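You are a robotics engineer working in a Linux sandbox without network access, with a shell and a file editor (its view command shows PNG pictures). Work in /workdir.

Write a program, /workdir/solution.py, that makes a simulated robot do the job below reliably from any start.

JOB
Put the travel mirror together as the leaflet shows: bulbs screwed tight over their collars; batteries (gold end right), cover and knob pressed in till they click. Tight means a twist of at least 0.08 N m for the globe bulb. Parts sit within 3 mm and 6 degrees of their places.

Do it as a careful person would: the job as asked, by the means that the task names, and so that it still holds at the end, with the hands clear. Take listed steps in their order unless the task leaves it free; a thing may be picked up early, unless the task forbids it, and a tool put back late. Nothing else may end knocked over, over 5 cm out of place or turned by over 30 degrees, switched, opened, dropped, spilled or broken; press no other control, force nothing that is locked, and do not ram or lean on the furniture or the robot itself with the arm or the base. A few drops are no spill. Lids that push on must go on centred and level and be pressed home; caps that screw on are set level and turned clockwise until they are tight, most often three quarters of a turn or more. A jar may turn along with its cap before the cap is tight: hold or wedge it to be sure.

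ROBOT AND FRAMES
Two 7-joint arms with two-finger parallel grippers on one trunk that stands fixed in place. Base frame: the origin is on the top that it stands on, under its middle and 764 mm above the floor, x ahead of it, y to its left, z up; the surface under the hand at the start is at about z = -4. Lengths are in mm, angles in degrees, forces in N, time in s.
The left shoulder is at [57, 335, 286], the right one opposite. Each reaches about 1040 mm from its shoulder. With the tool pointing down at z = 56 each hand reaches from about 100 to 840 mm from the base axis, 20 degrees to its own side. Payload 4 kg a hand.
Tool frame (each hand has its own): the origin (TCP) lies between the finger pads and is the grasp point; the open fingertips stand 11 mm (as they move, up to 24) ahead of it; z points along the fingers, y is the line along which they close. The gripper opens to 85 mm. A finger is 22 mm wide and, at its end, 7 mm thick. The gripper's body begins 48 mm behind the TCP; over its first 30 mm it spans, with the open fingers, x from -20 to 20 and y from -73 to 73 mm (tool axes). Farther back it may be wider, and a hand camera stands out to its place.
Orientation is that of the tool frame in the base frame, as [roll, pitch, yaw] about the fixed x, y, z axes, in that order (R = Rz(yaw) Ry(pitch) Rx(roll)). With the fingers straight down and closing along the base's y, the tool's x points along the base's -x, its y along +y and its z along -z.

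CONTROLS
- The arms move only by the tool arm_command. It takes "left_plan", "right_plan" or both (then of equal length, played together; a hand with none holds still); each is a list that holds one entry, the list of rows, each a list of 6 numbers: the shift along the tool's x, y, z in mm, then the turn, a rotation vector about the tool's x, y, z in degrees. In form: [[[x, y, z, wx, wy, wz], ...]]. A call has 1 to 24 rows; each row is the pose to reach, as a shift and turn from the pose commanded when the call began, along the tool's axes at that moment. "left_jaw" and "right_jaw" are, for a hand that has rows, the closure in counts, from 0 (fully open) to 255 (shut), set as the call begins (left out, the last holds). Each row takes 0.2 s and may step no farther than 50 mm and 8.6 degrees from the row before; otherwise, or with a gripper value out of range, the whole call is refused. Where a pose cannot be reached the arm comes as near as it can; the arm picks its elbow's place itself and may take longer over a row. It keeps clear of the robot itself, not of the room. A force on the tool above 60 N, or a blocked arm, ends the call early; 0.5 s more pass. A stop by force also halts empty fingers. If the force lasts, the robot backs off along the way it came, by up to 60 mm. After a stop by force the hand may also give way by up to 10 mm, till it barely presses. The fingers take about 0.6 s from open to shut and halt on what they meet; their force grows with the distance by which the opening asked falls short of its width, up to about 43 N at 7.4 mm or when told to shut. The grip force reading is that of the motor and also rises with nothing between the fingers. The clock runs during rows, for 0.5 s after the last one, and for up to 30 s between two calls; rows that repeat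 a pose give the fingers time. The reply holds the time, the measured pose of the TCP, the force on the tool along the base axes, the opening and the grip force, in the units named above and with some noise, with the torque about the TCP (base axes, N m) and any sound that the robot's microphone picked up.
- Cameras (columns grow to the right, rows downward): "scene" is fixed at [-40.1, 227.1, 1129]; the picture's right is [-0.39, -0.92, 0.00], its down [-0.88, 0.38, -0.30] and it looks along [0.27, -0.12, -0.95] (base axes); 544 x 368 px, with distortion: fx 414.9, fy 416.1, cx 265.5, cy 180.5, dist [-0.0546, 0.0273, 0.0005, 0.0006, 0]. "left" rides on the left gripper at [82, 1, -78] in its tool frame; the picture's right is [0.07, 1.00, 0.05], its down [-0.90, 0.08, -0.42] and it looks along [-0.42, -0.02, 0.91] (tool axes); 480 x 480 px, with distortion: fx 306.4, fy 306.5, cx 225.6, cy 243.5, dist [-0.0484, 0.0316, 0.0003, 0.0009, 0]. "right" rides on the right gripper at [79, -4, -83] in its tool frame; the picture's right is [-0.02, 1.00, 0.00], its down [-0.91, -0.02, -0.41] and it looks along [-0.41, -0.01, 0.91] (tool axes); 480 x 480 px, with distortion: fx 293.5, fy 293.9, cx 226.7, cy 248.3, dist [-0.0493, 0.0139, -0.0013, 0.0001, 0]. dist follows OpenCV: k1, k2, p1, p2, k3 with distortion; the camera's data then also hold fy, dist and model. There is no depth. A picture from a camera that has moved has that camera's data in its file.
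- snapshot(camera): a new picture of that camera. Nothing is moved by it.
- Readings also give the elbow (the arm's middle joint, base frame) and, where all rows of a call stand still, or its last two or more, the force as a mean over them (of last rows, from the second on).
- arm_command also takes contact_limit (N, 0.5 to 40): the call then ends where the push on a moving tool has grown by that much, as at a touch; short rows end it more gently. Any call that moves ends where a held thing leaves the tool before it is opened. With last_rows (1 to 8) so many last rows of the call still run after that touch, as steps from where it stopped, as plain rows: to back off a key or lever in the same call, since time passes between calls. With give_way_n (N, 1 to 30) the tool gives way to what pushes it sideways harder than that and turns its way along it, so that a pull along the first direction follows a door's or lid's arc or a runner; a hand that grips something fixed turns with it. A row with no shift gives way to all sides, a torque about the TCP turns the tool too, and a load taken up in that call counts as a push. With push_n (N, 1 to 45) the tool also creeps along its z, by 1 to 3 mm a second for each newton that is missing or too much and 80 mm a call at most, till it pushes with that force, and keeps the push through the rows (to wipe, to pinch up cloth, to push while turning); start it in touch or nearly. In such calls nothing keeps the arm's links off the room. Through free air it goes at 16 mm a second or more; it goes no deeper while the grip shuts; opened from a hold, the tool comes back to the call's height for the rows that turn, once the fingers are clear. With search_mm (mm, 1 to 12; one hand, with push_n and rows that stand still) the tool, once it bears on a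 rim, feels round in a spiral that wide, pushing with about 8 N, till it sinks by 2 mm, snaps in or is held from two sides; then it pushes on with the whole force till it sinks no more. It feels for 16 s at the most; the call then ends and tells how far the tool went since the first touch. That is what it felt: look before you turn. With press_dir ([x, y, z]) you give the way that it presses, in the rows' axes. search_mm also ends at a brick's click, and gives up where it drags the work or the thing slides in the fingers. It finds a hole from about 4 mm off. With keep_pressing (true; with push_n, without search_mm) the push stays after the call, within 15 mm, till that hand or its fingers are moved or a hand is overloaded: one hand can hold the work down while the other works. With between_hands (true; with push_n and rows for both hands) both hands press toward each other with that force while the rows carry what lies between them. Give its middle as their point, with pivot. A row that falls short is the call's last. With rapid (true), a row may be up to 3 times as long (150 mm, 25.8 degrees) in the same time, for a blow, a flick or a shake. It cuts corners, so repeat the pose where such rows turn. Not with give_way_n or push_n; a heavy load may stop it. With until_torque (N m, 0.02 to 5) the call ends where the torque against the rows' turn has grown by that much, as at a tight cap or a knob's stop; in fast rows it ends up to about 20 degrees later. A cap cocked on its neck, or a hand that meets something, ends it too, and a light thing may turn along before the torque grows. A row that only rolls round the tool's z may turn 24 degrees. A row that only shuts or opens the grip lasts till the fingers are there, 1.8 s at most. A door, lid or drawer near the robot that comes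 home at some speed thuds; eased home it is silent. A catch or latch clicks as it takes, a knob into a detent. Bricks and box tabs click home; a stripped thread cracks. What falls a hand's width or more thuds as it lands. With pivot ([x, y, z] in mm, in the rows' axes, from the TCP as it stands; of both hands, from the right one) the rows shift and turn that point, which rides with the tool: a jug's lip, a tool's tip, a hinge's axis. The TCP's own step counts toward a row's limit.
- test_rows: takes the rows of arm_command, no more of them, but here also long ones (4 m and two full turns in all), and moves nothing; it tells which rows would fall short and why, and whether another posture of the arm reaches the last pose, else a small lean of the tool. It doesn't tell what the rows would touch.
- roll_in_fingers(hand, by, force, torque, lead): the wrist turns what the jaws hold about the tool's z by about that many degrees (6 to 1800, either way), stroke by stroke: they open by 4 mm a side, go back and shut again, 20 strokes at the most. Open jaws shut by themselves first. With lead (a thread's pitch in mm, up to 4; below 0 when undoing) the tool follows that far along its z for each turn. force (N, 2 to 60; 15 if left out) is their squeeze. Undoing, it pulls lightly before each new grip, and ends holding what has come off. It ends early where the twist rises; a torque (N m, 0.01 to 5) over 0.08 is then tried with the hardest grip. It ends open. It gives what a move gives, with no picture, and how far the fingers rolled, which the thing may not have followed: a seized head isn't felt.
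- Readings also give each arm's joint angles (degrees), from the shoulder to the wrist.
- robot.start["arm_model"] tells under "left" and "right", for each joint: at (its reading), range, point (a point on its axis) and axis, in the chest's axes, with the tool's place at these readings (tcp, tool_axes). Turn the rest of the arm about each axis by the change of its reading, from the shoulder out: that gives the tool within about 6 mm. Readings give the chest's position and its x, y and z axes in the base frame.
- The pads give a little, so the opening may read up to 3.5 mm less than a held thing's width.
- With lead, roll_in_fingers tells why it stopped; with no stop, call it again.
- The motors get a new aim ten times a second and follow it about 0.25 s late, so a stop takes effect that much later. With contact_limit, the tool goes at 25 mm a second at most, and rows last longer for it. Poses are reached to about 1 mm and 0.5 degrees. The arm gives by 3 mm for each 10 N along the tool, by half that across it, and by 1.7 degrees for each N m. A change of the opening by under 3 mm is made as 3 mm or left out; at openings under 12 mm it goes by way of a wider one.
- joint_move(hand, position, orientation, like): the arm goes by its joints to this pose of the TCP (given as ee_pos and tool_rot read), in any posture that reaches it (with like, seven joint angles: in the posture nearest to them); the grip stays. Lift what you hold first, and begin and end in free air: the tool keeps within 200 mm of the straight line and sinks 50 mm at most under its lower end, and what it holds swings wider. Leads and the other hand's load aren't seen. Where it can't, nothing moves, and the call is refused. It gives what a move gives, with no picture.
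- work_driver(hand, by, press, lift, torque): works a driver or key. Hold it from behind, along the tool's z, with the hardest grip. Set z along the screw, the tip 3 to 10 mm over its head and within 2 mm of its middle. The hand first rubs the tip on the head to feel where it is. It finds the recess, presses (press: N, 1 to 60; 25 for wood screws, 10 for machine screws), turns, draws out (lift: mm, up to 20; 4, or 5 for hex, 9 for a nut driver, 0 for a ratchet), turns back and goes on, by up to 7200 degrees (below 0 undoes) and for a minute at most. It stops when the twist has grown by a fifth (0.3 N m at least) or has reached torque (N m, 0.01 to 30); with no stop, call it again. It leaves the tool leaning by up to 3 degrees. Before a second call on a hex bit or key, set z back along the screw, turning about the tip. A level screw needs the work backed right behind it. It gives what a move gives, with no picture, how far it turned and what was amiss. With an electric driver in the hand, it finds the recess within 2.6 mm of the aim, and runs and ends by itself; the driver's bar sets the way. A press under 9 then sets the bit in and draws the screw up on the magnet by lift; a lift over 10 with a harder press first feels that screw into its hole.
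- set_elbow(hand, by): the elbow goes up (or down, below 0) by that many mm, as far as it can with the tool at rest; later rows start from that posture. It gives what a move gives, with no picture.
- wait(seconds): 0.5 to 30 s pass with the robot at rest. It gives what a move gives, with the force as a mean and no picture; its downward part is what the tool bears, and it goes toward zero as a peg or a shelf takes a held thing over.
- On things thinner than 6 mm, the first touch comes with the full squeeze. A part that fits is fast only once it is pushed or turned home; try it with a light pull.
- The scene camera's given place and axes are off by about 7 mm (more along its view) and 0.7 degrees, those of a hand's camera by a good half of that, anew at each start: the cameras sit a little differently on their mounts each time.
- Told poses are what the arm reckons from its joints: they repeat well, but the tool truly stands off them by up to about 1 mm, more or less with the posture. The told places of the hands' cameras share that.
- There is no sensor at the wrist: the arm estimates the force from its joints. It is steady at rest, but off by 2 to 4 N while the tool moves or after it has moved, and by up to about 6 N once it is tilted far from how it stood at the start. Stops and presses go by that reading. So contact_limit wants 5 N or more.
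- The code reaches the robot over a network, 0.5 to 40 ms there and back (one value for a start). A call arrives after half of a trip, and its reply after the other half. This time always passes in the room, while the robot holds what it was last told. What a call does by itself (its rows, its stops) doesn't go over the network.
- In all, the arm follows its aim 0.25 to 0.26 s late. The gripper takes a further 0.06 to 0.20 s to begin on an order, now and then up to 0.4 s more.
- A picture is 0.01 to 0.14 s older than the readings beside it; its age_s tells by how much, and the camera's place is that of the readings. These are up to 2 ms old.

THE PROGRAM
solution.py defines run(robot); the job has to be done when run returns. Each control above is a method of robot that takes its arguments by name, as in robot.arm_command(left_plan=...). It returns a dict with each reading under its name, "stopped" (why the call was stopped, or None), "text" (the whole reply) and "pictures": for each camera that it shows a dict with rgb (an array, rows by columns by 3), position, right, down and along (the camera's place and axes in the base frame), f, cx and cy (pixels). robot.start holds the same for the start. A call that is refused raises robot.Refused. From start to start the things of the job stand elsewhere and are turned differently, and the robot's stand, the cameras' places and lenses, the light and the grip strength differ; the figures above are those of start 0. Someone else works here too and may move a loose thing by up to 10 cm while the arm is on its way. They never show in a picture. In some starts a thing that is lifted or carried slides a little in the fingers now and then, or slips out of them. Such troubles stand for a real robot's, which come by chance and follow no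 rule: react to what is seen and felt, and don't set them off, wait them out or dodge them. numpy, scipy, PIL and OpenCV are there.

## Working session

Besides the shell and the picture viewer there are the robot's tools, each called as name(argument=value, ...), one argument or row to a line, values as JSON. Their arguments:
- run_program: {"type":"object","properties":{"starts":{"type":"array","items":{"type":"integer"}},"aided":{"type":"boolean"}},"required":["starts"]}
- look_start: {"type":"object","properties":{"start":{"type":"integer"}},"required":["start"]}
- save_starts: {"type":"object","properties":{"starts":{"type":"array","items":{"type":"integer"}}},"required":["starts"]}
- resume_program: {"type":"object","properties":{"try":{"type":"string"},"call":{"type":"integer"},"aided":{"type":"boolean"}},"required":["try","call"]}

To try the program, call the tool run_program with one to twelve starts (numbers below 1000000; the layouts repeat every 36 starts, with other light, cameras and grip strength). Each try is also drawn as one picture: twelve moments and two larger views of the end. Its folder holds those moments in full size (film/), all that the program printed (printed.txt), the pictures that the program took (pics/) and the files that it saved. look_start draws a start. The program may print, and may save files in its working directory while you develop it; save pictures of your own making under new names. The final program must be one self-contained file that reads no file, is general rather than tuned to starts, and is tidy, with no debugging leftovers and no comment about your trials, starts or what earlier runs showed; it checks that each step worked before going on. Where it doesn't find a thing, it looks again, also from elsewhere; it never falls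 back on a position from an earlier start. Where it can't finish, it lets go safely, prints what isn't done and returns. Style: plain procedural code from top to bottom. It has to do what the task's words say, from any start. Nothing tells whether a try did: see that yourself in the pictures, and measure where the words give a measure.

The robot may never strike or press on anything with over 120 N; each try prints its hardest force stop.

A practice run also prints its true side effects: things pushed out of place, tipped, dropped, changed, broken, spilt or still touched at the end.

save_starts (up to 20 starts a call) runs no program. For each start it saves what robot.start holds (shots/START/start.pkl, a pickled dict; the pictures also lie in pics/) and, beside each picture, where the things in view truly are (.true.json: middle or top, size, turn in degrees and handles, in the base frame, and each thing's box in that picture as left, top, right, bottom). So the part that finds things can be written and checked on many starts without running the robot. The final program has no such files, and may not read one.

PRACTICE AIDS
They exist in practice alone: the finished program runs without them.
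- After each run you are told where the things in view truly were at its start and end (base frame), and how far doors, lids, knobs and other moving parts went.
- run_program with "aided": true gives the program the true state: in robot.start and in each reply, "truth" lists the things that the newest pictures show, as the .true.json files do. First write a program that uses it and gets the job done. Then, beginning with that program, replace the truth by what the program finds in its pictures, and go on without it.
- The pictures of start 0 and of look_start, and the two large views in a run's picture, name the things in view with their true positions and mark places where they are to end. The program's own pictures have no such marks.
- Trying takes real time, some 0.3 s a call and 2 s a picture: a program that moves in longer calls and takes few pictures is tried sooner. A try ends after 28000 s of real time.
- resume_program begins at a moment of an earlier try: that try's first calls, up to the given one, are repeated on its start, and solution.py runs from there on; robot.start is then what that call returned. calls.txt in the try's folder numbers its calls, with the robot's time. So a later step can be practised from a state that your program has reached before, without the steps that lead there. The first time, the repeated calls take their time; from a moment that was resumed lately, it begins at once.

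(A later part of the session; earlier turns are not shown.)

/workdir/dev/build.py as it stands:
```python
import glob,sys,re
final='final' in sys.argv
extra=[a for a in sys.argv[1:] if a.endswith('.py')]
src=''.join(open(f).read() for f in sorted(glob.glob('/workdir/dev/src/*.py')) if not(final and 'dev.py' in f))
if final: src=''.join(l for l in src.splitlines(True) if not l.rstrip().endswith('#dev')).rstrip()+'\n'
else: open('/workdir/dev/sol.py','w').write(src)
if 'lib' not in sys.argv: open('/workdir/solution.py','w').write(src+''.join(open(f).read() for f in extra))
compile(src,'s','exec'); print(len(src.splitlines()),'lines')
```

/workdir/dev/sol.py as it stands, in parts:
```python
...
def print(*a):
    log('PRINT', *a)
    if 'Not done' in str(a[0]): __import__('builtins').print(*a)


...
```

run_program(
  starts=[280,281,282,283,284,285,286,287,288,289,290,291],
)

```text
start 280: the program ran to its end; ended at 1357 s after 794 calls; force stops 0; side effects: none; picture: runs/033_start280/film.png
truly, at the start (base frame, mm): travel mirror middle [378.0, 136.0, 25.0], turned -103.0 degrees; chrome collar middle [289.0, -73.0, 14.0], turned -103.0 degrees; chrome collar middle [274.0, -139.0, 14.0], turned -103.0 degrees; chrome collar middle [259.0, -205.0, 14.0], turned -103.0 degrees; chrome collar middle [206.0, -241.0, 14.0], turned 22.0 degrees; chrome collar middle [112.0, -77.0, 5.0], turned -8.0 degrees; chrome collar middle [193.0, -190.0, 14.0], turned -103.0 degrees; globe bulb middle [542.0, 293.0, 26.0], turned 95.0 degrees; globe bulb middle [601.0, 472.0, 26.0], turned -163.0 degrees; globe bulb middle [476.0, 364.0, 37.0], turned 8.0 degrees; globe bulb middle [488.0, 520.0, 27.0], turned 50.0 degrees; globe bulb middle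 [386.0, 318.0, 26.0], turned -104.0 degrees; globe bulb middle [420.0, 453.0, 37.0], turned -87.0 degrees; battery middle [372.0, -91.0, 14.0], turned -13.0 degrees; battery middle [360.0, -139.0, 14.0], turned 167.0 degrees; battery middle [337.0, -287.0, 14.0], turned 154.0 degrees
truly, at the end (base frame, mm): travel mirror middle [377.0, 137.0, 25.0], turned -103.0 degrees; chrome collar middle [499.0, 238.0, 36.0], turned -146.0 degrees; chrome collar middle [445.0, -7.0, 36.0], turned 5.0 degrees; chrome collar middle [434.0, 253.0, 36.0], turned -131.0 degrees; chrome collar middle [312.0, 23.0, 36.0], turned 129.0 degrees; chrome collar middle [367.0, 268.0, 36.0], turned 29.0 degrees; chrome collar middle [379.0, 8.0, 36.0], turned 2.0 degrees; globe bulb middle [444.0, -7.0, 58.0], turned -116.0 degrees; globe bulb middle [313.0, 23.0, 58.0], turned 119.0 degrees; globe bulb middle [500.0, 238.0, 58.0], turned 51.0 degrees; globe bulb middle [378.0, 8.0, 58.0], turned 56.0 degrees; globe bulb middle [368.0, 268.0, 58.0], turned -9.0 degrees; globe bulb middle [434.0, 253.0, 58.0], turned -60.0 degrees; battery cover middle [279.0, 188.0, 38.0], turned 77.0 degrees; dimmer knob middle [245.0, 36.0, 37.0], turned -56.0 degrees; dragon t-shirt middle [-21.0, -546.0, 39.0], its own corners (two of the hem, then the upper outer ends) [[-143.0, -473.0, -1.0], [-16.0, -528.0, -1.0], [-121.0, -601.0, 0.0], [-71.0, -454.0, -1.0]], the middle of its top edge [113.0, -585.0, 7.0], 13% lying open

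start 281: the program ran to its end; ended at 1399 s after 840 calls; force stops 0; side effects: none; picture: runs/033_start281/film.png
truly, at the start (base frame, mm): travel mirror middle [305.0, 126.0, 22.0], turned -84.0 degrees; chrome collar middle [319.0, -269.0, 11.0], turned 162.0 degrees; chrome collar middle [79.0, -171.0, 3.0], turned 150.0 degrees; chrome collar middle [229.0, -281.0, 11.0], turned -98.0 degrees; chrome collar middle [79.0, -62.0, 3.0], turned -2.0 degrees; chrome collar middle [231.0, -159.0, 11.0], turned -84.0 degrees; chrome collar middle [237.0, -223.0, 11.0], turned -84.0 degrees; globe bulb middle [356.0, 496.0, 23.0], turned -126.0 degrees; globe bulb middle [432.0, 434.0, 23.0], turned 169.0 degrees; globe bulb middle [325.0, 360.0, 33.0], turned -84.0 degrees; globe bulb middle [263.0, 501.0, 23.0], turned -40.0 degrees; globe bulb middle [255.0, 353.0, 33.0], turned -84.0 degrees; globe bulb middle [442.0, 308.0, 23.0], turned -60.0 degrees; battery middle [368.0, -80.0, 11.0], turned 6.0 degrees; battery middle [373.0, -127.0, 11.0], turned -174.0 degrees; battery middle [377.0, -174.0, 11.0], turned -174.0 degrees
truly, at the end (base frame, mm): travel mirror middle [300.0, 123.0, 22.0], turned -86.0 degrees; chrome collar middle [319.0, 243.0, 32.0], turned -144.0 degrees; chrome collar middle [402.0, 12.0, 32.0], turned 77.0 degrees; chrome collar middle [274.0, 1.0, 32.0], turned 15.0 degrees; globe bulb middle [338.0, 7.0, 52.0], turned 53.0 degrees; globe bulb middle [274.0, 2.0, 52.0], turned 145.0 degrees; globe bulb middle [383.0, 249.0, 52.0], turned -173.0 degrees; globe bulb middle [255.0, 239.0, 52.0], turned 93.0 degrees; globe bulb middle [319.0, 244.0, 52.0], turned -157.0 degrees; globe bulb middle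 [402.0, 12.0, 52.0], turned -157.0 degrees; battery cover middle [198.0, 141.0, 34.0], turned 95.0 degrees; dimmer knob middle [209.0, -5.0, 33.0], turned -22.0 degrees; dragon t-shirt middle [144.0, -647.0, 36.0], its own corners (two of the hem, then the upper outer ends) [[5.0, -617.0, -3.0], [143.0, -629.0, -3.0], [66.0, -732.0, -2.0], [67.0, -576.0, -4.0]], the middle of its top edge [284.0, -643.0, 4.0], 13% lying open; rust skirt middle [323.0, 901.0, 5.0], its own corners (two of the hem, then the upper outer ends) [[87.0, 1124.0, 4.0], [135.0, 637.0, 4.0], [565.0, 750.0, 3.0], [531.0, 1097.0, 2.0]], the middle of its top edge [547.0, 934.0, 1.0], 100% lying open; ironing pad middle [324.0, 901.0, -1.0], turned -84.0 degrees
Trouble: the battery does not go into its seat
Trouble: the collar is no longer where it was

start 282: the program ran to its end; ended at 2756 s after 1905 calls; force stops 0; side effects: none; picture: runs/033_start282/film.png
truly, at the start (base frame, mm): travel mirror middle [348.0, 199.0, 24.0], turned -90.0 degrees; chrome collar middle [358.0, -244.0, 5.0], turned 162.0 degrees; chrome collar middle [309.0, -77.0, 14.0], turned -90.0 degrees; chrome collar middle [269.0, -201.0, 14.0], turned 76.0 degrees; chrome collar middle [60.0, 81.0, 5.0], turned -34.0 degrees; chrome collar middle [244.0, -77.0, 14.0], turned -90.0 degrees; chrome collar middle [99.0, -89.0, 5.0], turned 142.0 degrees; globe bulb middle [449.0, 383.0, 26.0], turned -126.0 degrees; globe bulb middle [507.0, 525.0, 25.0], turned 165.0 degrees; globe bulb middle [443.0, 603.0, 25.0], turned 58.0 degrees; globe bulb middle [393.0, 501.0, 36.0], turned -90.0 degrees; globe bulb middle [345.0, 383.0, 25.0], turned 75.0 degrees; globe bulb middle [322.0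, 554.0, 25.0], turned -112.0 degrees; battery middle [389.0, -13.0, 13.0], turned 0.0 degrees; battery middle [389.0, -60.0, 13.0], turned 180.0 degrees; battery middle [389.0, -107.0, 13.0], turned 180.0 degrees
truly, at the end (base frame, mm): travel mirror middle [344.0, 203.0, 24.0], turned -90.0 degrees; chrome collar middle [436.0, 84.0, 35.0], turned -151.0 degrees; chrome collar middle [308.0, 84.0, 35.0], turned -1.0 degrees; chrome collar middle [436.0, 322.0, 35.0], turned 25.0 degrees; chrome collar middle [372.0, 322.0, 35.0], turned -140.0 degrees; chrome collar middle [308.0, 322.0, 35.0], turned -92.0 degrees; chrome collar middle [372.0, 84.0, 35.0], turned 171.0 degrees; globe bulb middle [373.0, 322.0, 55.0], turned -125.0 degrees; globe bulb middle [308.0, 322.0, 55.0], turned -133.0 degrees; globe bulb middle [372.0, 84.0, 55.0], turned -50.0 degrees; globe bulb middle [437.0, 322.0, 55.0], turned 147.0 degrees; globe bulb middle [308.0, 84.0, 55.0], turned 66.0 degrees; globe bulb middle [437.0, 84.0, 55.0], turned 12.0 degrees; battery cover middle [243.0, 229.0, 36.0], turned 90.0 degrees; dimmer knob middle [243.0, 82.0, 35.0], turned -59.0 degrees; dragon t-shirt middle [107.0, -553.0, 39.0], its own corners (two of the hem, then the upper outer ends) [[-28.0, -508.0, -1.0], [108.0, -535.0, -1.0], [21.0, -629.0, 1.0], [38.0, -474.0, -1.0]], the middle of its top edge [246.0, -563.0, 7.0], 13% lying open
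truly, parts that move: laptop lid turns from 0 (shut) to 125 (open) degrees: 110.1 at the start, 110.1 to 110.1 on the way, 110.1 at the end
was seen
Trouble: the bulb is not where it was seen
Trouble: the left arm stopped: out of reach
Trouble: the bulb does not get tight
Trouble: the left arm stopped: out of reach
Trouble: the left arm stopped: out of reach
Trouble: the bulb does not get tight
Trouble: the left arm stopped: out of reach
Trouble: the bulb does not get tight
Trouble: the bulb is not where it was seen
Trouble: it found no way there; nothing moved
Trouble: it found no way there; nothing moved
Trouble: it found no way there; nothing moved
Trouble: it found no way there; nothing moved
Trouble: it found no way there; nothing moved
Trouble: it found no way there; nothing moved
Trouble: it found no way there; nothing moved
Trouble: it found no way there; nothing moved
Trouble: it found no way there; nothing moved
Trouble: it found no way there; nothing moved
Trouble: 515.0563342613722 is not a number from -400 to 400
Trouble: it found no way there; nothing moved
Trouble: it found no way there; nothing moved
Trouble: it found no way there; nothing moved
Trouble: it found no way there; nothing moved
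Trouble: it found no way there; nothing moved
Trouble: 497.90156640319424 is not a number from -400 to 400
Trouble: it found no way there; nothing moved
Trouble: it found no way there; nothing moved
Trouble: it found no way there; nothing moved
Trouble: it found no way there; nothing moved
Trouble: it found no way there; nothing moved
Trouble: 524.7354041475228 is not a number from -400 to 400
Trouble: it found no way there; nothing moved
Trouble: it found no way there; nothing moved
Trouble: it found no way there; nothing moved
Trouble: it found no way there; nothing moved
Trouble: it found no way there; nothing moved
Trouble: 516.3400758123263 is not a number from -400 to 400
Trouble: it found no way there; nothing moved
Trouble: it found no way there; nothing moved
Trouble: it found no way there; nothing moved
Trouble: it found no way there; nothing moved
Trouble: it found no way there; nothing moved
Trouble: it found no way there; nothing moved
Trouble: it found no way there; nothing moved
Trouble: it found no way there; nothing moved
Trouble: it found no way there; nothing moved
Trouble: it found no way there; nothing moved
Trouble: it found no way there; nothing moved
Trouble: it found no way there; nothing moved
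Trouble: it found no way there; nothing moved
Trouble: it found no way there; nothing moved
Trouble: it found no way there; nothing moved
Trouble: the bulb does not get tight

start 283: the program ran to its end; ended at 1467 s after 1063 calls; force stops 0; side effects: none; picture: runs/033_start283/film.png
truly, at the start (base frame, mm): travel mirror middle [334.0, -116.0, 19.0], turned -89.0 degrees; chrome collar middle [145.0, -149.0, -1.0], turned -111.0 degrees; chrome collar middle [298.0, -401.0, 8.0], turned -89.0 degrees; chrome collar middle [299.0, -467.0, 8.0], turned -89.0 degrees; chrome collar middle [39.0, -242.0, -1.0], turned -154.0 degrees; chrome collar middle [233.0, -467.0, 8.0], turned -89.0 degrees; globe bulb middle [344.0, 276.0, 16.0], turned 84.0 degrees; globe bulb middle [491.0, 152.0, 16.0], turned 84.0 degrees; globe bulb middle [351.0, 58.0, 16.0], turned -111.0 degrees; globe bulb middle [374.0, 194.0, 30.0], turned -89.0 degrees; globe bulb middle [464.0, 261.0, 16.0], turned -96.0 degrees; globe bulb middle [302.0, 194.0, 30.0], turned -89.0 degrees; battery middle [380.0, -333.0, 7.0], turned 1.0 degrees; battery middle [381.0, -381.0, 7.0], turned -179.0 degrees; battery middle [407.0, -558.0, -2.0], turned 131.0 degrees; battery middle [382.0, -478.0, 7.0], turned 1.0 degrees
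truly, at the end (base frame, mm): travel mirror middle [334.0, -117.0, 19.0], turned -89.0 degrees; chrome collar middle [431.0, -238.0, 29.0], turned 176.0 degrees; chrome collar middle [295.0, 5.0, 29.0], turned -71.0 degrees; chrome collar middle [365.0, -239.0, 29.0], turned 47.0 degrees; chrome collar middle [424.0, -347.0, 17.0], turned -180.0 degrees; chrome collar middle [428.0, 7.0, 29.0], turned 150.0 degrees; chrome collar middle [299.0, -239.0, 29.0], turned 18.0 degrees; globe bulb middle [344.0, 276.0, 16.0], turned 83.0 degrees; globe bulb middle [491.0, 152.0, 16.0], turned 85.0 degrees; globe bulb middle [351.0, 58.0, 16.0], turned -111.0 degrees; globe bulb middle [374.0, 194.0, 30.0], turned -89.0 degrees; globe bulb middle [464.0, 261.0, 16.0], turned -95.0 degrees; globe bulb middle [302.0, 193.0, 30.0], turned -89.0 degrees; battery cover middle [230.0, -91.0, 31.0], turned -89.0 degrees; dimmer knob middle [232.0, -243.0, 30.0], turned 168.0 degrees; dragon t-shirt middle [107.0, -873.0, 32.0], its own corners (two of the hem, then the upper outer ends) [[-29.0, -830.0, -7.0], [107.0, -855.0, -7.0], [22.0, -950.0, -6.0], [36.0, -795.0, -8.0]], the middle of its top edge [246.0, -880.0, 0.0], 13% lying open
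Trouble: the left arm cannot get there
Trouble: the collar is no longer where it was
Trouble: the part slipped out of the fingers
Trouble: the collar is not where it was seen
Trouble: the collar is no longer where it was
Trouble: the collar is no longer where it was
Trouble: the collar is not where it was seen
Trouble: the collar is not where it was seen
Trouble: the collar is not where it was seen
Trouble: the collar is no longer where it was
Trouble: a collar could not be fitted
Not done: 1 x collar.
Not done: 6 x bulb.

start 284: the program ran to its end; ended at 1317 s after 800 calls; force stops 0; side effects: none; picture: runs/033_start284/film.png
truly, at the start (base frame, mm): travel mirror middle [364.0, -104.0, 25.0], turned -76.0 degrees; chrome collar middle [379.0, -330.0, 13.0], turned -76.0 degrees; chrome collar middle [199.0, -436.0, 5.0], turned 143.0 degrees; chrome collar middle [412.0, -460.0, 13.0], turned -76.0 degrees; chrome collar middle [480.0, -537.0, 5.0], turned 84.0 degrees; chrome collar middle [330.0, -411.0, 13.0], turned -76.0 degrees; chrome collar middle [360.0, -528.0, 13.0], turned -166.0 degrees; globe bulb middle [421.0, 160.0, 36.0], turned -34.0 degrees; globe bulb middle [308.0, 274.0, 26.0], turned -135.0 degrees; globe bulb middle [335.0, 80.0, 26.0], turned -124.0 degrees; globe bulb middle [462.0, 218.0, 26.0], turned -63.0 degrees; globe bulb middle [369.0, 284.0, 26.0], turned -130.0 degrees; globe bulb middle [259.0, 196.0, 36.0], turned 172.0 degrees; battery middle [461.0, -309.0, 13.0], turned 14.0 degrees; battery middle [532.0, -473.0, 13.0], turned 44.0 degrees; battery middle [484.0, -405.0, 13.0], turned -166.0 degrees
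truly, at the end (base frame, mm): travel mirror middle [364.0, -103.0, 25.0], turned -76.0 degrees; chrome collar middle [362.0, 25.0, 35.0], turned -107.0 degrees; chrome collar middle [428.0, 41.0, 35.0], turned 88.0 degrees; chrome collar middle [489.0, -199.0, 35.0], turned 56.0 degrees; chrome collar middle [359.0, -232.0, 35.0], turned 80.0 degrees; chrome collar middle [298.0, 9.0, 35.0], turned -107.0 degrees; chrome collar middle [424.0, -217.0, 35.0], turned -33.0 degrees; globe bulb middle [428.0, 42.0, 57.0], turned 108.0 degrees; globe bulb middle [424.0, -217.0, 57.0], turned -11.0 degrees; globe bulb middle [363.0, 25.0, 57.0], turned 45.0 degrees; globe bulb middle [358.0, -233.0, 57.0], turned -34.0 degrees; globe bulb middle [489.0, -200.0, 57.0], turned -25.0 degrees; globe bulb middle [297.0, 9.0, 57.0], turned -76.0 degrees; battery cover middle [255.0, -102.0, 37.0], turned -76.0 degrees; dimmer knob middle [293.0, -252.0, 36.0], turned -45.0 degrees; dragon t-shirt middle [317.0, -892.0, 38.0], its own corners (two of the hem, then the upper outer ends) [[175.0, -882.0, -2.0], [313.0, -875.0, -2.0], [252.0, -987.0, 0.0], [230.0, -833.0, -2.0]], the middle of its top edge [454.0, -867.0, 6.0], 13% lying open

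start 285: the program ran to its end; ended at 1276 s after 788 calls; force stops 0; side effects: none; picture: runs/033_start285/film.png
truly, at the start (base frame, mm): travel mirror middle [349.0, 111.0, 25.0], turned -102.0 degrees; chrome collar middle [113.0, 18.0, 6.0], turned -2.0 degrees; chrome collar middle [118.0, -248.0, 13.0], turned -90.0 degrees; chrome collar middle [239.0, -211.0, 15.0], turned -102.0 degrees; chrome collar middle [92.0, -71.0, 6.0], turned -81.0 degrees; chrome collar middle [190.0, -135.0, 15.0], turned -102.0 degrees; chrome collar middle [38.0, -141.0, 6.0], turned -127.0 degrees; globe bulb middle [563.0, 351.0, 26.0], turned 164.0 degrees; globe bulb middle [516.0, 438.0, 23.0], turned 138.0 degrees; globe bulb middle [439.0, 326.0, 37.0], turned -102.0 degrees; globe bulb middle [392.0, 508.0, 26.0], turned 87.0 degrees; globe bulb middle [371.0, 341.0, 37.0], turned -102.0 degrees; globe bulb middle [386.0, 410.0, 37.0], turned -102.0 degrees; battery middle [345.0, -103.0, 14.0], turned -12.0 degrees; battery middle [334.0, -149.0, 14.0], turned 168.0 degrees; battery middle [324.0, -195.0, 14.0], turned 168.0 degrees
truly, at the end (base frame, mm): travel mirror middle [344.0, 109.0, 25.0], turned -102.0 degrees; chrome collar middle [458.0, 205.0, 36.0], turned -90.0 degrees; chrome collar middle [333.0, 232.0, 36.0], turned -84.0 degrees; chrome collar middle [409.0, -26.0, 36.0], turned 4.0 degrees; chrome collar middle [396.0, 219.0, 36.0], turned -93.0 degrees; chrome collar middle [347.0, -12.0, 36.0], turned 6.0 degrees; chrome collar middle [284.0, 0.0, 36.0], turned -64.0 degrees; globe bulb middle [347.0, -13.0, 56.0], turned 75.0 degrees; globe bulb middle [285.0, 0.0, 56.0], turned -106.0 degrees; globe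 bulb middle [396.0, 218.0, 56.0], turned -36.0 degrees; globe bulb middle [409.0, -26.0, 56.0], turned 134.0 degrees; globe bulb middle [458.0, 205.0, 56.0], turned -20.0 degrees; globe bulb middle [334.0, 232.0, 56.0], turned -35.0 degrees; battery cover middle [251.0, 155.0, 37.0], turned 78.0 degrees; dimmer knob middle [221.0, 12.0, 36.0], turned -26.0 degrees; laptop power button middle [311.0, -749.0, 8.0], slid to -0.0 (shut 0.0, open 2.0)
truly, parts that move: laptop power button slides from 0 (shut) to 2 (open) mm: -0 at the start, -0 to -0 on the way, -0 at the end
Trouble: the collar is no longer where it was

start 286: the program ran to its end; ended at 1456 s after 881 calls; force stops 0; side effects: none; picture: runs/033_start286/film.png
truly, at the start (base frame, mm): travel mirror middle [323.0, 127.0, 19.0], turned -82.0 degrees; chrome collar middle [314.0, -96.0, 8.0], turned -82.0 degrees; chrome collar middle [323.0, -162.0, 8.0], turned -82.0 degrees; chrome collar middle [332.0, -228.0, 8.0], turned -82.0 degrees; chrome collar middle [305.0, -326.0, -1.0], turned -101.0 degrees; chrome collar middle [76.0, -179.0, -1.0], turned 2.0 degrees; chrome collar middle [146.0, -178.0, -1.0], turned 102.0 degrees; globe bulb middle [240.0, 486.0, 19.0], turned 177.0 degrees; globe bulb middle [427.0, 526.0, 19.0], turned -146.0 degrees; globe bulb middle [348.0, 325.0, 21.0], turned -93.0 degrees; globe bulb middle [324.0, 443.0, 30.0], turned -10.0 degrees; globe bulb middle [301.0, 508.0, 19.0], turned 116.0 degrees; globe bulb middle [251.0, 433.0, 30.0], turned 37.0 degrees; battery middle [396.0, -84.0, 7.0], turned 8.0 degrees; battery middle [402.0, -133.0, 7.0], turned -172.0 degrees; battery middle [409.0, -181.0, 7.0], turned -172.0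 degrees
truly, at the end (base frame, mm): travel mirror middle [321.0, 129.0, 19.0], turned -82.0 degrees; chrome collar middle [332.0, 256.0, 29.0], turned -89.0 degrees; chrome collar middle [302.0, 1.0, 29.0], turned 2.0 degrees; chrome collar middle [398.0, 265.0, 29.0], turned -119.0 degrees; chrome collar middle [266.0, 246.0, 29.0], turned 148.0 degrees; chrome collar middle [368.0, 11.0, 29.0], turned 84.0 degrees; chrome collar middle [434.0, 21.0, 29.0], turned -143.0 degrees; globe bulb middle [434.0, 21.0, 50.0], turned 129.0 degrees; globe bulb middle [266.0, 245.0, 50.0], turned -4.0 degrees; globe bulb middle [368.0, 11.0, 50.0], turned 94.0 degrees; globe bulb middle [332.0, 255.0, 50.0], turned -105.0 degrees; globe bulb middle [302.0, 2.0, 50.0], turned 26.0 degrees; globe bulb middle [398.0, 265.0, 50.0], turned -58.0 degrees; battery cover middle [214.0, 141.0, 31.0], turned 98.0 degrees; dimmer knob middle [236.0, -10.0, 30.0], turned -30.0 degrees; dragon t-shirt middle [191.0, -652.0, 32.0], its own corners (two of the hem, then the upper outer ends) [[51.0, -627.0, -7.0], [189.0, -634.0, -8.0], [116.0, -739.0, -6.0], [112.0, -584.0, -8.0]], the middle of its top edge [330.0, -642.0, 0.0], 13% lying open
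Trouble: the bulb is not where it was seen

start 287: the program ran to its end; ended at 111 s after 60 calls; force stops 0; side effects: none; picture: runs/033_start287/film.png
truly, at the start (base frame, mm): travel mirror middle [334.0, 33.0, 21.0], turned -82.0 degrees; chrome collar middle [345.0, -373.0, 10.0], turned 171.0 degrees; chrome collar middle [336.0, -255.0, 10.0], turned -82.0 degrees; chrome collar middle [346.0, -320.0, 10.0], turned -82.0 degrees; chrome collar middle [294.0, -410.0, 6.0], turned -76.0 degrees; chrome collar middle [271.0, -264.0, 10.0], turned -82.0 degrees; chrome collar middle [151.0, -312.0, 1.0], turned -141.0 degrees; globe bulb middle [410.0, 419.0, 22.0], turned -142.0 degrees; globe bulb middle [264.0, 392.0, 22.0], turned -106.0 degrees; globe bulb middle [485.0, 329.0, 9.0], turned 15.0 degrees; globe bulb middle [332.0, 348.0, 32.0], turned 52.0 degrees; globe bulb middle [351.0, 437.0, 22.0], turned 116.0 degrees; globe bulb middle [260.0, 338.0, 32.0], turned -7.0 degrees; battery middle [409.0, -176.0, 9.0], turned 8.0 degrees; battery middle [415.0, -225.0, 9.0], turned -172.0 degrees; battery middle [422.0, -273.0, 9.0], turned -172.0 degrees
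truly, at the end (base frame, mm): travel mirror middle [334.0, 33.0, 21.0], turned -82.0 degrees; chrome collar middle [345.0, -373.0, 10.0], turned 171.0 degrees; chrome collar middle [336.0, -255.0, 10.0], turned -82.0 degrees; chrome collar middle [346.0, -320.0, 10.0], turned -82.0 degrees; chrome collar middle [294.0, -410.0, 6.0], turned -76.0 degrees; chrome collar middle [271.0, -264.0, 10.0], turned -82.0 degrees; chrome collar middle [151.0, -312.0, 1.0], turned -141.0 degrees; globe bulb middle [410.0, 419.0, 22.0], turned -142.0 degrees; globe bulb middle [264.0, 392.0, 22.0], turned -106.0 degrees; globe bulb middle [485.0, 329.0, 9.0], turned 15.0 degrees; globe bulb middle [332.0, 348.0, 32.0], turned 52.0 degrees; globe bulb middle [351.0, 437.0, 22.0], turned 116.0 degrees; globe bulb middle [260.0, 338.0, 32.0], turned -7.0 degrees; battery middle [409.0, -176.0, 9.0], turned 8.0 degrees; battery middle [415.0, -225.0, 9.0], turned -172.0 degrees; battery middle [422.0, -273.0, 9.0], turned -172.0 degrees
Trouble: the right camera does not show the mirror clearly
Not done: 4 x battery.
Not done: 1 x cover.
Not done: 1 x knob.
Not done: 6 x collar.
Not done: 6 x bulb.

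start 288: the program ran to its end; ended at 1328 s after 829 calls; force stops 0; side effects: none; picture: runs/033_start288/film.png
truly, at the start (base frame, mm): travel mirror middle [328.0, 94.0, 22.0], turned -92.0 degrees; chrome collar middle [285.0, -116.0, 12.0], turned -92.0 degrees; chrome collar middle [144.0, -297.0, 4.0], turned -9.0 degrees; chrome collar middle [59.0, -180.0, 4.0], turned 16.0 degrees; chrome collar middle [75.0, -67.0, 4.0], turned 162.0 degrees; chrome collar middle [217.0, -300.0, 12.0], turned -76.0 degrees; chrome collar middle [217.0, -242.0, 12.0], turned -92.0 degrees; globe bulb middle [447.0, 321.0, 34.0], turned -92.0 degrees; globe bulb middle [489.0, 198.0, 23.0], turned 179.0 degrees; globe bulb middle [351.0, 474.0, 23.0], turned -94.0 degrees; globe bulb middle [496.0, 389.0, 25.0], turned -15.0 degrees; globe bulb middle [501.0, 456.0, 23.0], turned 23.0 degrees; globe bulb middle [436.0, 471.0, 23.0], turned -110.0 degrees; battery middle [364.0, -118.0, 11.0], turned -2.0 degrees; battery middle [363.0, -164.0, 11.0], turned 178.0 degrees; battery middle [362.0, -211.0, 11.0], turned 178.0 degrees
truly, at the end (base frame, mm): travel mirror middle [323.0, 92.0, 22.0], turned -91.0 degrees; chrome collar middle [285.0, -26.0, 33.0], turned 27.0 degrees; chrome collar middle [413.0, -28.0, 33.0], turned 78.0 degrees; chrome collar middle [417.0, 209.0, 33.0], turned 75.0 degrees; chrome collar middle [353.0, 210.0, 33.0], turned 102.0 degrees; chrome collar middle [349.0, -26.0, 33.0], turned -18.0 degrees; chrome collar middle [290.0, 211.0, 33.0], turned 162.0 degrees; globe bulb middle [418.0, 209.0, 53.0], turned -2.0 degrees; globe bulb middle [349.0, -27.0, 53.0], turned 122.0 degrees; globe bulb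 middle [290.0, 211.0, 53.0], turned 130.0 degrees; globe bulb middle [413.0, -28.0, 53.0], turned -22.0 degrees; globe bulb middle [285.0, -25.0, 53.0], turned -65.0 degrees; globe bulb middle [354.0, 210.0, 53.0], turned 118.0 degrees; battery cover middle [223.0, 121.0, 34.0], turned -91.0 degrees; dimmer knob middle [220.0, -26.0, 34.0], turned -49.0 degrees; dragon t-shirt middle [71.0, -653.0, 37.0], its own corners (two of the hem, then the upper outer ends) [[-63.0, -605.0, -2.0], [72.0, -635.0, -3.0], [-17.0, -727.0, -1.0], [4.0, -573.0, -3.0]], the middle of its top edge [210.0, -666.0, 5.0], 13% lying open
Trouble: the cover did not click

start 289: the program ran to its end; ended at 1495 s after 877 calls; force stops 0; side effects: none; picture: runs/033_start289/film.png
truly, at the start (base frame, mm): travel mirror middle [283.0, -34.0, 23.0], turned -91.0 degrees; chrome collar middle [31.0, -229.0, 4.0], turned -27.0 degrees; chrome collar middle [241.0, -304.0, 12.0], turned -91.0 degrees; chrome collar middle [240.0, -367.0, 12.0], turned -91.0 degrees; chrome collar middle [180.0, -240.0, 12.0], turned -91.0 degrees; chrome collar middle [176.0, -435.0, 10.0], turned 177.0 degrees; chrome collar middle [-6.0, -380.0, 4.0], turned 90.0 degrees; globe bulb middle [362.0, 333.0, 24.0], turned 91.0 degrees; globe bulb middle [262.0, 332.0, 24.0], turned -124.0 degrees; globe bulb middle [457.0, 249.0, 24.0], turned -51.0 degrees; globe bulb middle [469.0, 178.0, 14.0], turned -19.0 degrees; globe bulb middle [260.0, 193.0, 34.0], turned -91.0 degrees; globe bulb middle [325.0, 140.0, 24.0], turned -164.0 degrees; battery middle [321.0, -242.0, 12.0], turned -1.0 degrees; battery middle [344.0, -477.0, 3.0], turned -11.0 degrees; battery middle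 [319.0, -335.0, 12.0], turned 179.0 degrees
truly, at the end (base frame, mm): travel mirror middle [283.0, -33.0, 23.0], turned -91.0 degrees; chrome collar middle [372.0, -151.0, 33.0], turned 17.0 degrees; chrome collar middle [250.0, 85.0, 33.0], turned -76.0 degrees; chrome collar middle [309.0, -149.0, 33.0], turned -136.0 degrees; chrome collar middle [246.0, -149.0, 33.0], turned -48.0 degrees; chrome collar middle [314.0, 83.0, 33.0], turned 69.0 degrees; chrome collar middle [376.0, 81.0, 33.0], turned 134.0 degrees; globe bulb middle [246.0, -149.0, 53.0], turned -163.0 degrees; globe bulb middle [313.0, 83.0, 53.0], turned -179.0 degrees; globe bulb middle [372.0, -151.0, 53.0], turned 72.0 degrees; globe bulb middle [309.0, -150.0, 53.0], turned -61.0 degrees; globe bulb middle [376.0, 82.0, 53.0], turned 76.0 degrees; globe bulb middle [250.0, 84.0, 53.0], turned 67.0 degrees; battery cover middle [185.0, -5.0, 35.0], turned -91.0 degrees; dimmer knob middle [182.0, -150.0, 34.0], turned -39.0 degrees; dragon t-shirt middle [33.0, -784.0, 38.0], its own corners (two of the hem, then the upper outer ends) [[-101.0, -738.0, -2.0], [34.0, -766.0, -2.0], [-54.0, -859.0, 0.0], [-35.0, -704.0, -2.0]], the middle of its top edge [173.0, -795.0, 6.0], 13% lying open

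start 290: the program ran to its end; ended at 1441 s after 871 calls; force stops 0; side effects: none; picture: runs/033_start290/film.png
truly, at the start (base frame, mm): travel mirror middle [375.0, 53.0, 26.0], turned -101.0 degrees; chrome collar middle [295.0, -158.0, 15.0], turned -101.0 degrees; chrome collar middle [282.0, -224.0, 15.0], turned -101.0 degrees; chrome collar middle [270.0, -289.0, 15.0], turned -101.0 degrees; chrome collar middle [229.0, -145.0, 15.0], turned -101.0 degrees; chrome collar middle [96.0, -199.0, 7.0], turned -29.0 degrees; chrome collar middle [204.0, -277.0, 15.0], turned -101.0 degrees; globe bulb middle [538.0, 439.0, 27.0], turned 128.0 degrees; globe bulb middle [550.0, 341.0, 38.0], turned -101.0 degrees; globe bulb middle [595.0, 329.0, 27.0], turned 169.0 degrees; globe bulb middle [477.0, 355.0, 38.0], turned -101.0 degrees; globe bulb middle [377.0, 249.0, 24.0], turned -18.0 degrees; globe bulb middle [386.0, 445.0, 27.0], turned 142.0 degrees; battery middle [377.0, -172.0, 15.0], turned -11.0 degrees; battery middle [368.0, -221.0, 15.0], turned 169.0 degrees; battery middle [359.0, -269.0, 15.0], turned 169.0 degrees
truly, at the end (base frame, mm): travel mirror middle [376.0, 53.0, 26.0], turned -101.0 degrees; chrome collar middle [362.0, 181.0, 37.0], turned -97.0 degrees; chrome collar middle [448.0, -87.0, 37.0], turned 10.0 degrees; chrome collar middle [317.0, -63.0, 37.0], turned 9.0 degrees; chrome collar middle [382.0, -74.0, 37.0], turned 24.0 degrees; chrome collar middle [428.0, 170.0, 37.0], turned -173.0 degrees; chrome collar middle [493.0, 156.0, 37.0], turned -108.0 degrees; globe bulb middle [382.0, -75.0, 58.0], turned 154.0 degrees; globe bulb middle [494.0, 157.0, 58.0], turned 66.0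 degrees; globe bulb middle [316.0, -63.0, 58.0], turned 51.0 degrees; globe bulb middle [428.0, 169.0, 58.0], turned 38.0 degrees; globe bulb middle [362.0, 182.0, 58.0], turned 31.0 degrees; globe bulb middle [448.0, -87.0, 58.0], turned 127.0 degrees; battery cover middle [277.0, 99.0, 39.0], turned 79.0 degrees; dimmer knob middle [249.0, -52.0, 38.0], turned -51.0 degrees; dragon t-shirt middle [3.0, -644.0, 40.0], its own corners (two of the hem, then the upper outer ends) [[-122.0, -576.0, 0.0], [7.0, -626.0, 0.0], [-95.0, -703.0, 2.0], [-51.0, -554.0, 0.0]], the middle of its top edge [138.0, -679.0, 8.0], 13% lying open
Trouble: the collar is not where it was seen
Trouble: the collar is not where it was seen
Trouble: the bulb is not where it was seen
Trouble: the bulb is no longer where it was
Trouble: the bulb is not where it was seen
Trouble: the bulb is not where it was seen

start 291: the program ran to its end; ended at 1323 s after 825 calls; force stops 0; side effects: none; picture: runs/033_start291/film.png
truly, at the start (base frame, mm): travel mirror middle [359.0, 46.0, 24.0], turned -84.0 degrees; chrome collar middle [443.0, -342.0, 13.0], turned -103.0 degrees; chrome collar middle [352.0, -245.0, 13.0], turned -84.0 degrees; chrome collar middle [359.0, -312.0, 13.0], turned -84.0 degrees; chrome collar middle [102.0, -177.0, 5.0], turned -103.0 degrees; chrome collar middle [222.0, -322.0, 5.0], turned -8.0 degrees; chrome collar middle [304.0, -357.0, 13.0], turned 178.0 degrees; globe bulb middle [476.0, 421.0, 25.0], turned -70.0 degrees; globe bulb middle [497.0, 347.0, 22.0], turned -102.0 degrees; globe bulb middle [335.0, 411.0, 25.0], turned -113.0 degrees; globe bulb middle [368.0, 365.0, 36.0], turned -78.0 degrees; globe bulb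 middle [303.0, 283.0, 36.0], turned -58.0 degrees; globe bulb middle [387.0, 239.0, 25.0], turned -71.0 degrees; battery middle [428.0, -169.0, 13.0], turned 6.0 degrees; battery middle [433.0, -218.0, 13.0], turned -174.0 degrees; battery middle [439.0, -267.0, 13.0], turned -174.0 degrees
truly, at the end (base frame, mm): travel mirror middle [356.0, 48.0, 24.0], turned -83.0 degrees; chrome collar middle [334.0, -80.0, 35.0], turned -31.0 degrees; chrome collar middle [437.0, 182.0, 35.0], turned -130.0 degrees; chrome collar middle [466.0, -64.0, 35.0], turned -53.0 degrees; chrome collar middle [371.0, 174.0, 35.0], turned 58.0 degrees; chrome collar middle [400.0, -73.0, 35.0], turned -72.0 degrees; globe bulb middle [400.0, -72.0, 56.0], turned 45.0 degrees; globe bulb middle [334.0, -80.0, 56.0], turned -133.0 degrees; globe bulb middle [304.0, 167.0, 56.0], turned -144.0 degrees; globe bulb middle [437.0, 183.0, 56.0], turned 91.0 degrees; globe bulb middle [371.0, 175.0, 56.0], turned 141.0 degrees; globe bulb middle [467.0, -64.0, 56.0], turned -11.0 degrees; battery cover middle [248.0, 63.0, 37.0], turned -83.0 degrees; dimmer knob middle [266.0, -90.0, 36.0], turned -56.0 degrees; dragon t-shirt middle [208.0, -729.0, 38.0], its own corners (two of the hem, then the upper outer ends) [[69.0, -701.0, -2.0], [207.0, -711.0, -2.0], [132.0, -815.0, 0.0], [131.0, -659.0, -2.0]], the middle of its top edge [348.0, -723.0, 6.0], 13% lying open; rust skirt middle [367.0, 822.0, 6.0], its own corners (two of the hem, then the upper outer ends) [[128.0, 1040.0, 1.0], [182.0, 557.0, -2.0], [611.0, 673.0, 6.0], [573.0, 1020.0, 6.0]], the middle of its top edge [591.0, 857.0, 6.0], 100% lying open
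Trouble: the fingers met something on their way to the battery
Trouble: the collar is not where it was seen
```

```bash
cd /workdir; uniq -c runs/033_start282/printed.txt | head -24; python3 dev/build.py; cat > dev/mont.py <<'EOF'
import glob,os,sys,cv2,numpy as np
d,a,b=sys.argv[1],int(sys.argv[2]),int(sys.argv[3]);sz=int(os.environ.get('SZ',220));C=int(os.environ.get('C',7))
fs=sorted(glob.glob(f'/workdir/runs/{d}/pics/*.png'),key=lambda f:int(os.path.basename(f).split('_')[0]))
t=[]
for f in fs:
    n=int(os.path.basename(f).split('_')[0])
    if a<=n<=b:
        im=cv2.resize(cv2.imread(f),(sz,sz),interpolation=cv2.INTER_AREA);cv2.putText(im,os.path.basename(f)[:-4],(2,12),0,.45,(0,0,255));t.append(im)
print(len(t));t=t[::int(os.environ.get('K',1))][:int(os.environ.get('N',35))];t+=[0*t[0]]*(-len(t)%C)
cv2.imwrite('/workdir/v/a.png',np.vstack([np.hstack(t[i:i+C]) for i in range(0,len(t),C)]))
EOF
SZ=300 C=5 python3 dev/mont.py 033_start287 1 60
```

```text
      2 Trouble: the battery is no longer where it was
      1 Trouble: the collar is no longer where it was
      1 Trouble: the part slipped out of the fingers
      1 Trouble: the collar is not where it was seen
      1 Trouble: the bulb is not where it was seen
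      1 Trouble: the left arm stopped: out of reach
      1 Trouble: the bulb does not get tight
      2 Trouble: the left arm stopped: out of reach
      1 Trouble: the bulb does not get tight
      1 Trouble: the left arm stopped: out of reach
      1 Trouble: the bulb does not get tight
      1 Trouble: the bulb is not where it was seen
     10 Trouble: it found no way there; nothing moved
      1 Trouble: 515.0563342613722 is not a number from -400 to 400
      5 Trouble: it found no way there; nothing moved
      1 Trouble: 497.90156640319424 is not a number from -400 to 400
      5 Trouble: it found no way there; nothing moved
      1 Trouble: 524.7354041475228 is not a number from -400 to 400
      5 Trouble: it found no way there; nothing moved
      1 Trouble: 516.3400758123263 is not a number from -400 to 400
     15 Trouble: it found no way there; nothing moved
      1 Trouble: the bulb does not get tight
2120 lines
12
```

View /workdir/v/a.png

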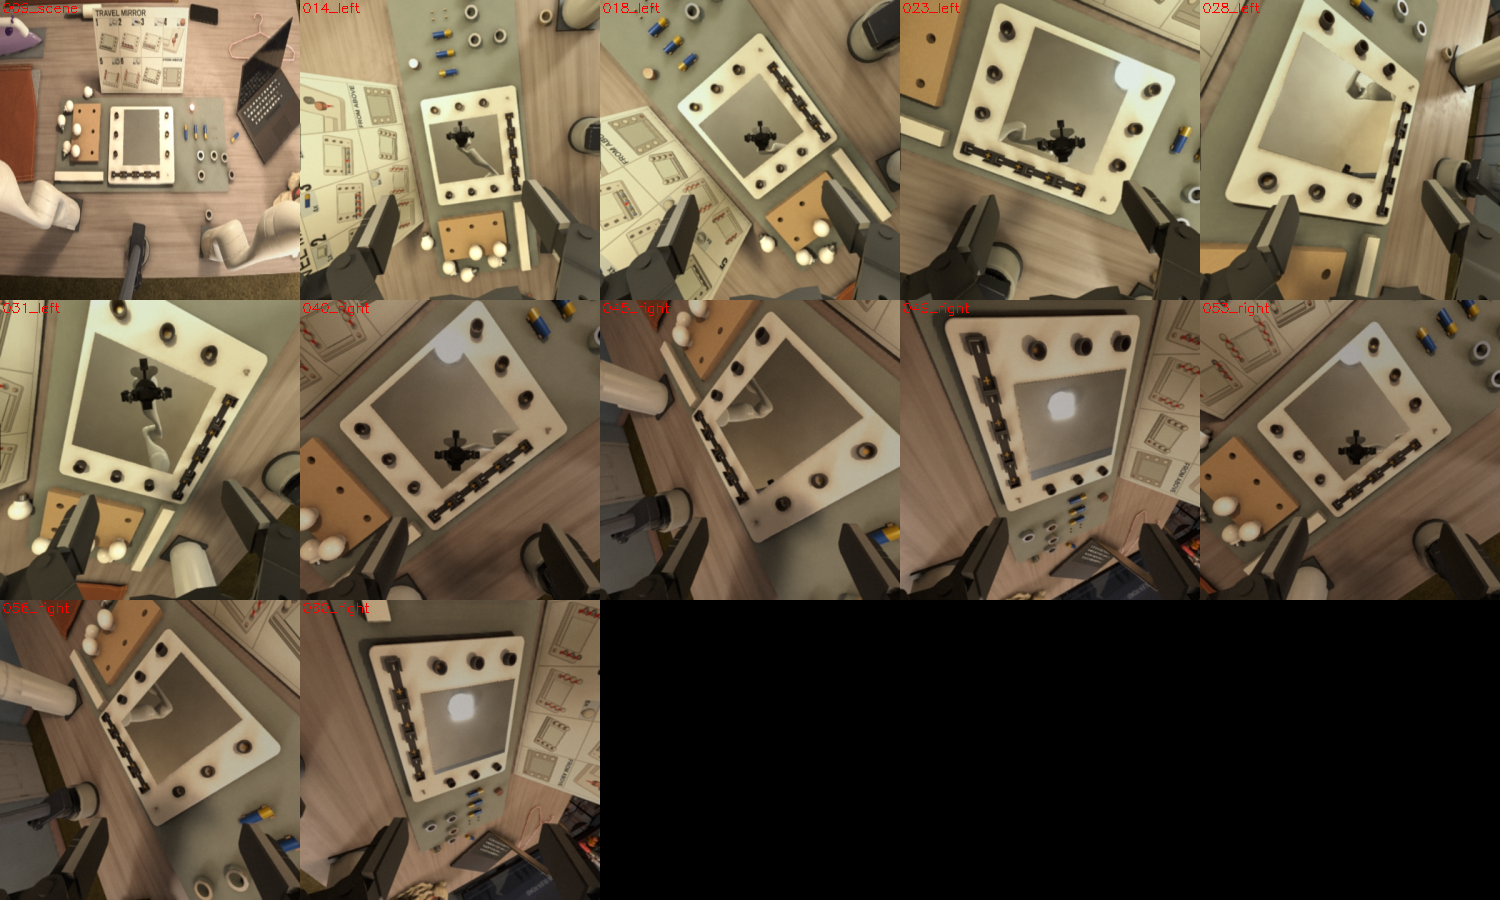

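run_program(
  starts=[282,283,287],
)

```text
start 282: the program ran to its end; ended at 1487 s after 884 calls; force stops 0; side effects: none; picture: runs/034_start282/film.png
truly, at the start (base frame, mm): travel mirror middle [348.0, 199.0, 24.0], turned -90.0 degrees; chrome collar middle [358.0, -244.0, 5.0], turned 162.0 degrees; chrome collar middle [309.0, -77.0, 14.0], turned -90.0 degrees; chrome collar middle [269.0, -201.0, 14.0], turned 76.0 degrees; chrome collar middle [60.0, 81.0, 5.0], turned -34.0 degrees; chrome collar middle [244.0, -77.0, 14.0], turned -90.0 degrees; chrome collar middle [99.0, -89.0, 5.0], turned 142.0 degrees; globe bulb middle [449.0, 383.0, 26.0], turned -126.0 degrees; globe bulb middle [507.0, 525.0, 25.0], turned 165.0 degrees; globe bulb middle [443.0, 603.0, 25.0], turned 58.0 degrees; globe bulb middle [393.0, 501.0, 36.0], turned -90.0 degrees; globe bulb middle [345.0, 383.0, 25.0], turned 75.0 degrees; globe bulb middle [322.0, 554.0, 25.0], turned -112.0 degrees; battery middle [389.0, -13.0, 13.0], turned 0.0 degrees; battery middle [389.0, -60.0, 13.0], turned 180.0 degrees; battery middle [389.0, -107.0, 13.0], turned 180.0 degrees
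truly, at the end (base frame, mm): travel mirror middle [347.0, 201.0, 24.0], turned -89.0 degrees; chrome collar middle [377.0, 83.0, 35.0], turned -166.0 degrees; chrome collar middle [312.0, 81.0, 35.0], turned -77.0 degrees; chrome collar middle [309.0, 320.0, 35.0], turned -180.0 degrees; chrome collar middle [441.0, 84.0, 35.0], turned -158.0 degrees; globe bulb middle [438.0, 321.0, 55.0], turned 86.0 degrees; globe bulb middle [441.0, 83.0, 55.0], turned -148.0 degrees; globe bulb middle [312.0, 82.0, 55.0], turned -87.0 degrees; globe bulb middle [374.0, 321.0, 55.0], turned 147.0 degrees; globe bulb middle [310.0, 320.0, 55.0], turned -102.0 degrees; globe bulb middle [376.0, 83.0, 55.0], turned -33.0 degrees; battery cover middle [245.0, 227.0, 36.0], turned 90.0 degrees; dimmer knob middle [247.0, 79.0, 35.0], turned -56.0 degrees; dragon t-shirt middle [107.0, -553.0, 39.0], its own corners (two of the hem, then the upper outer ends) [[-28.0, -508.0, -1.0], [108.0, -535.0, -1.0], [21.0, -629.0, 1.0], [38.0, -474.0, -1.0]], the middle of its top edge [246.0, -563.0, 7.0], 13% lying open

start 283: the program ran to its end; ended at 1289 s after 791 calls; force stops 0; side effects: none; picture: runs/034_start283/film.png
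truly, at the start (base frame, mm): travel mirror middle [334.0, -116.0, 19.0], turned -89.0 degrees; chrome collar middle [145.0, -149.0, -1.0], turned -111.0 degrees; chrome collar middle [298.0, -401.0, 8.0], turned -89.0 degrees; chrome collar middle [299.0, -467.0, 8.0], turned -89.0 degrees; chrome collar middle [39.0, -242.0, -1.0], turned -154.0 degrees; chrome collar middle [233.0, -467.0, 8.0], turned -89.0 degrees; globe bulb middle [344.0, 276.0, 16.0], turned 84.0 degrees; globe bulb middle [491.0, 152.0, 16.0], turned 84.0 degrees; globe bulb middle [351.0, 58.0, 16.0], turned -111.0 degrees; globe bulb middle [374.0, 194.0, 30.0], turned -89.0 degrees; globe bulb middle [464.0, 261.0, 16.0], turned -96.0 degrees; globe bulb middle [302.0, 194.0, 30.0], turned -89.0 degrees; battery middle [380.0, -333.0, 7.0], turned 1.0 degrees; battery middle [381.0, -381.0, 7.0], turned -179.0 degrees; battery middle [407.0, -558.0, -2.0], turned 131.0 degrees; battery middle [382.0, -478.0, 7.0], turned 1.0 degrees
truly, at the end (base frame, mm): travel mirror middle [336.0, -116.0, 19.0], turned -89.0 degrees; chrome collar middle [302.0, -239.0, 29.0], turned -96.0 degrees; chrome collar middle [368.0, -237.0, 29.0], turned 30.0 degrees; chrome collar middle [433.0, -236.0, 29.0], turned 62.0 degrees; chrome collar middle [362.0, 6.0, 29.0], turned -166.0 degrees; chrome collar middle [297.0, 5.0, 29.0], turned 153.0 degrees; chrome collar middle [429.0, 8.0, 29.0], turned -133.0 degrees; globe bulb middle [433.0, -236.0, 50.0], turned -173.0 degrees; globe bulb middle [302.0, -239.0, 50.0], turned -146.0 degrees; globe bulb middle [297.0, 5.0, 50.0], turned 135.0 degrees; globe bulb middle [363.0, 7.0, 50.0], turned 138.0 degrees; globe bulb middle [367.0, -238.0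, 50.0], turned -129.0 degrees; globe bulb middle [429.0, 8.0, 50.0], turned 123.0 degrees; battery cover middle [232.0, -91.0, 31.0], turned -89.0 degrees; dimmer knob middle [235.0, -242.0, 30.0], turned -27.0 degrees; dragon t-shirt middle [107.0, -873.0, 32.0], its own corners (two of the hem, then the upper outer ends) [[-29.0, -830.0, -7.0], [107.0, -855.0, -7.0], [22.0, -950.0, -6.0], [36.0, -795.0, -8.0]], the middle of its top edge [246.0, -880.0, 0.0], 13% lying open

start 287: the program ran to its end; ended at 1327 s after 812 calls; force stops 0; side effects: none; picture: runs/034_start287/film.png
truly, at the start (base frame, mm): travel mirror middle [334.0, 33.0, 21.0], turned -82.0 degrees; chrome collar middle [345.0, -373.0, 10.0], turned 171.0 degrees; chrome collar middle [336.0, -255.0, 10.0], turned -82.0 degrees; chrome collar middle [346.0, -320.0, 10.0], turned -82.0 degrees; chrome collar middle [294.0, -410.0, 6.0], turned -76.0 degrees; chrome collar middle [271.0, -264.0, 10.0], turned -82.0 degrees; chrome collar middle [151.0, -312.0, 1.0], turned -141.0 degrees; globe bulb middle [410.0, 419.0, 22.0], turned -142.0 degrees; globe bulb middle [264.0, 392.0, 22.0], turned -106.0 degrees; globe bulb middle [485.0, 329.0, 9.0], turned 15.0 degrees; globe bulb middle [332.0, 348.0, 32.0], turned 52.0 degrees; globe bulb middle [351.0, 437.0, 22.0], turned 116.0 degrees; globe bulb middle [260.0, 338.0, 32.0], turned -7.0 degrees; battery middle [409.0, -176.0, 9.0], turned 8.0 degrees; battery middle [415.0, -225.0, 9.0], turned -172.0 degrees; battery middle [422.0, -273.0, 9.0], turned -172.0 degrees
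truly, at the end (base frame, mm): travel mirror middle [333.0, 33.0, 21.0], turned -82.0 degrees; chrome collar middle [313.0, -93.0, 31.0], turned 180.0 degrees; chrome collar middle [445.0, -76.0, 31.0], turned 47.0 degrees; chrome collar middle [411.0, 168.0, 31.0], turned -104.0 degrees; chrome collar middle [345.0, 159.0, 31.0], turned 38.0 degrees; chrome collar middle [279.0, 149.0, 31.0], turned -75.0 degrees; chrome collar middle [379.0, -84.0, 31.0], turned -121.0 degrees; globe bulb middle [379.0, -84.0, 52.0], turned 158.0 degrees; globe bulb middle [445.0, -75.0, 52.0], turned 83.0 degrees; globe bulb middle [313.0, -94.0, 52.0], turned 13.0 degrees; globe bulb middle [345.0, 159.0, 52.0], turned -17.0 degrees; globe bulb middle [279.0, 150.0, 52.0], turned 49.0 degrees; globe bulb middle [410.0, 168.0, 52.0], turned -91.0 degrees; battery cover middle [226.0, 46.0, 33.0], turned -82.0 degrees; dimmer knob middle [247.0, -105.0, 32.0], turned -44.0 degrees; dragon t-shirt middle [209.0, -747.0, 34.0], its own corners (two of the hem, then the upper outer ends) [[69.0, -723.0, -5.0], [207.0, -729.0, -5.0], [135.0, -835.0, -4.0], [129.0, -679.0, -6.0]], the middle of its top edge [348.0, -735.0, 2.0], 13% lying open
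```

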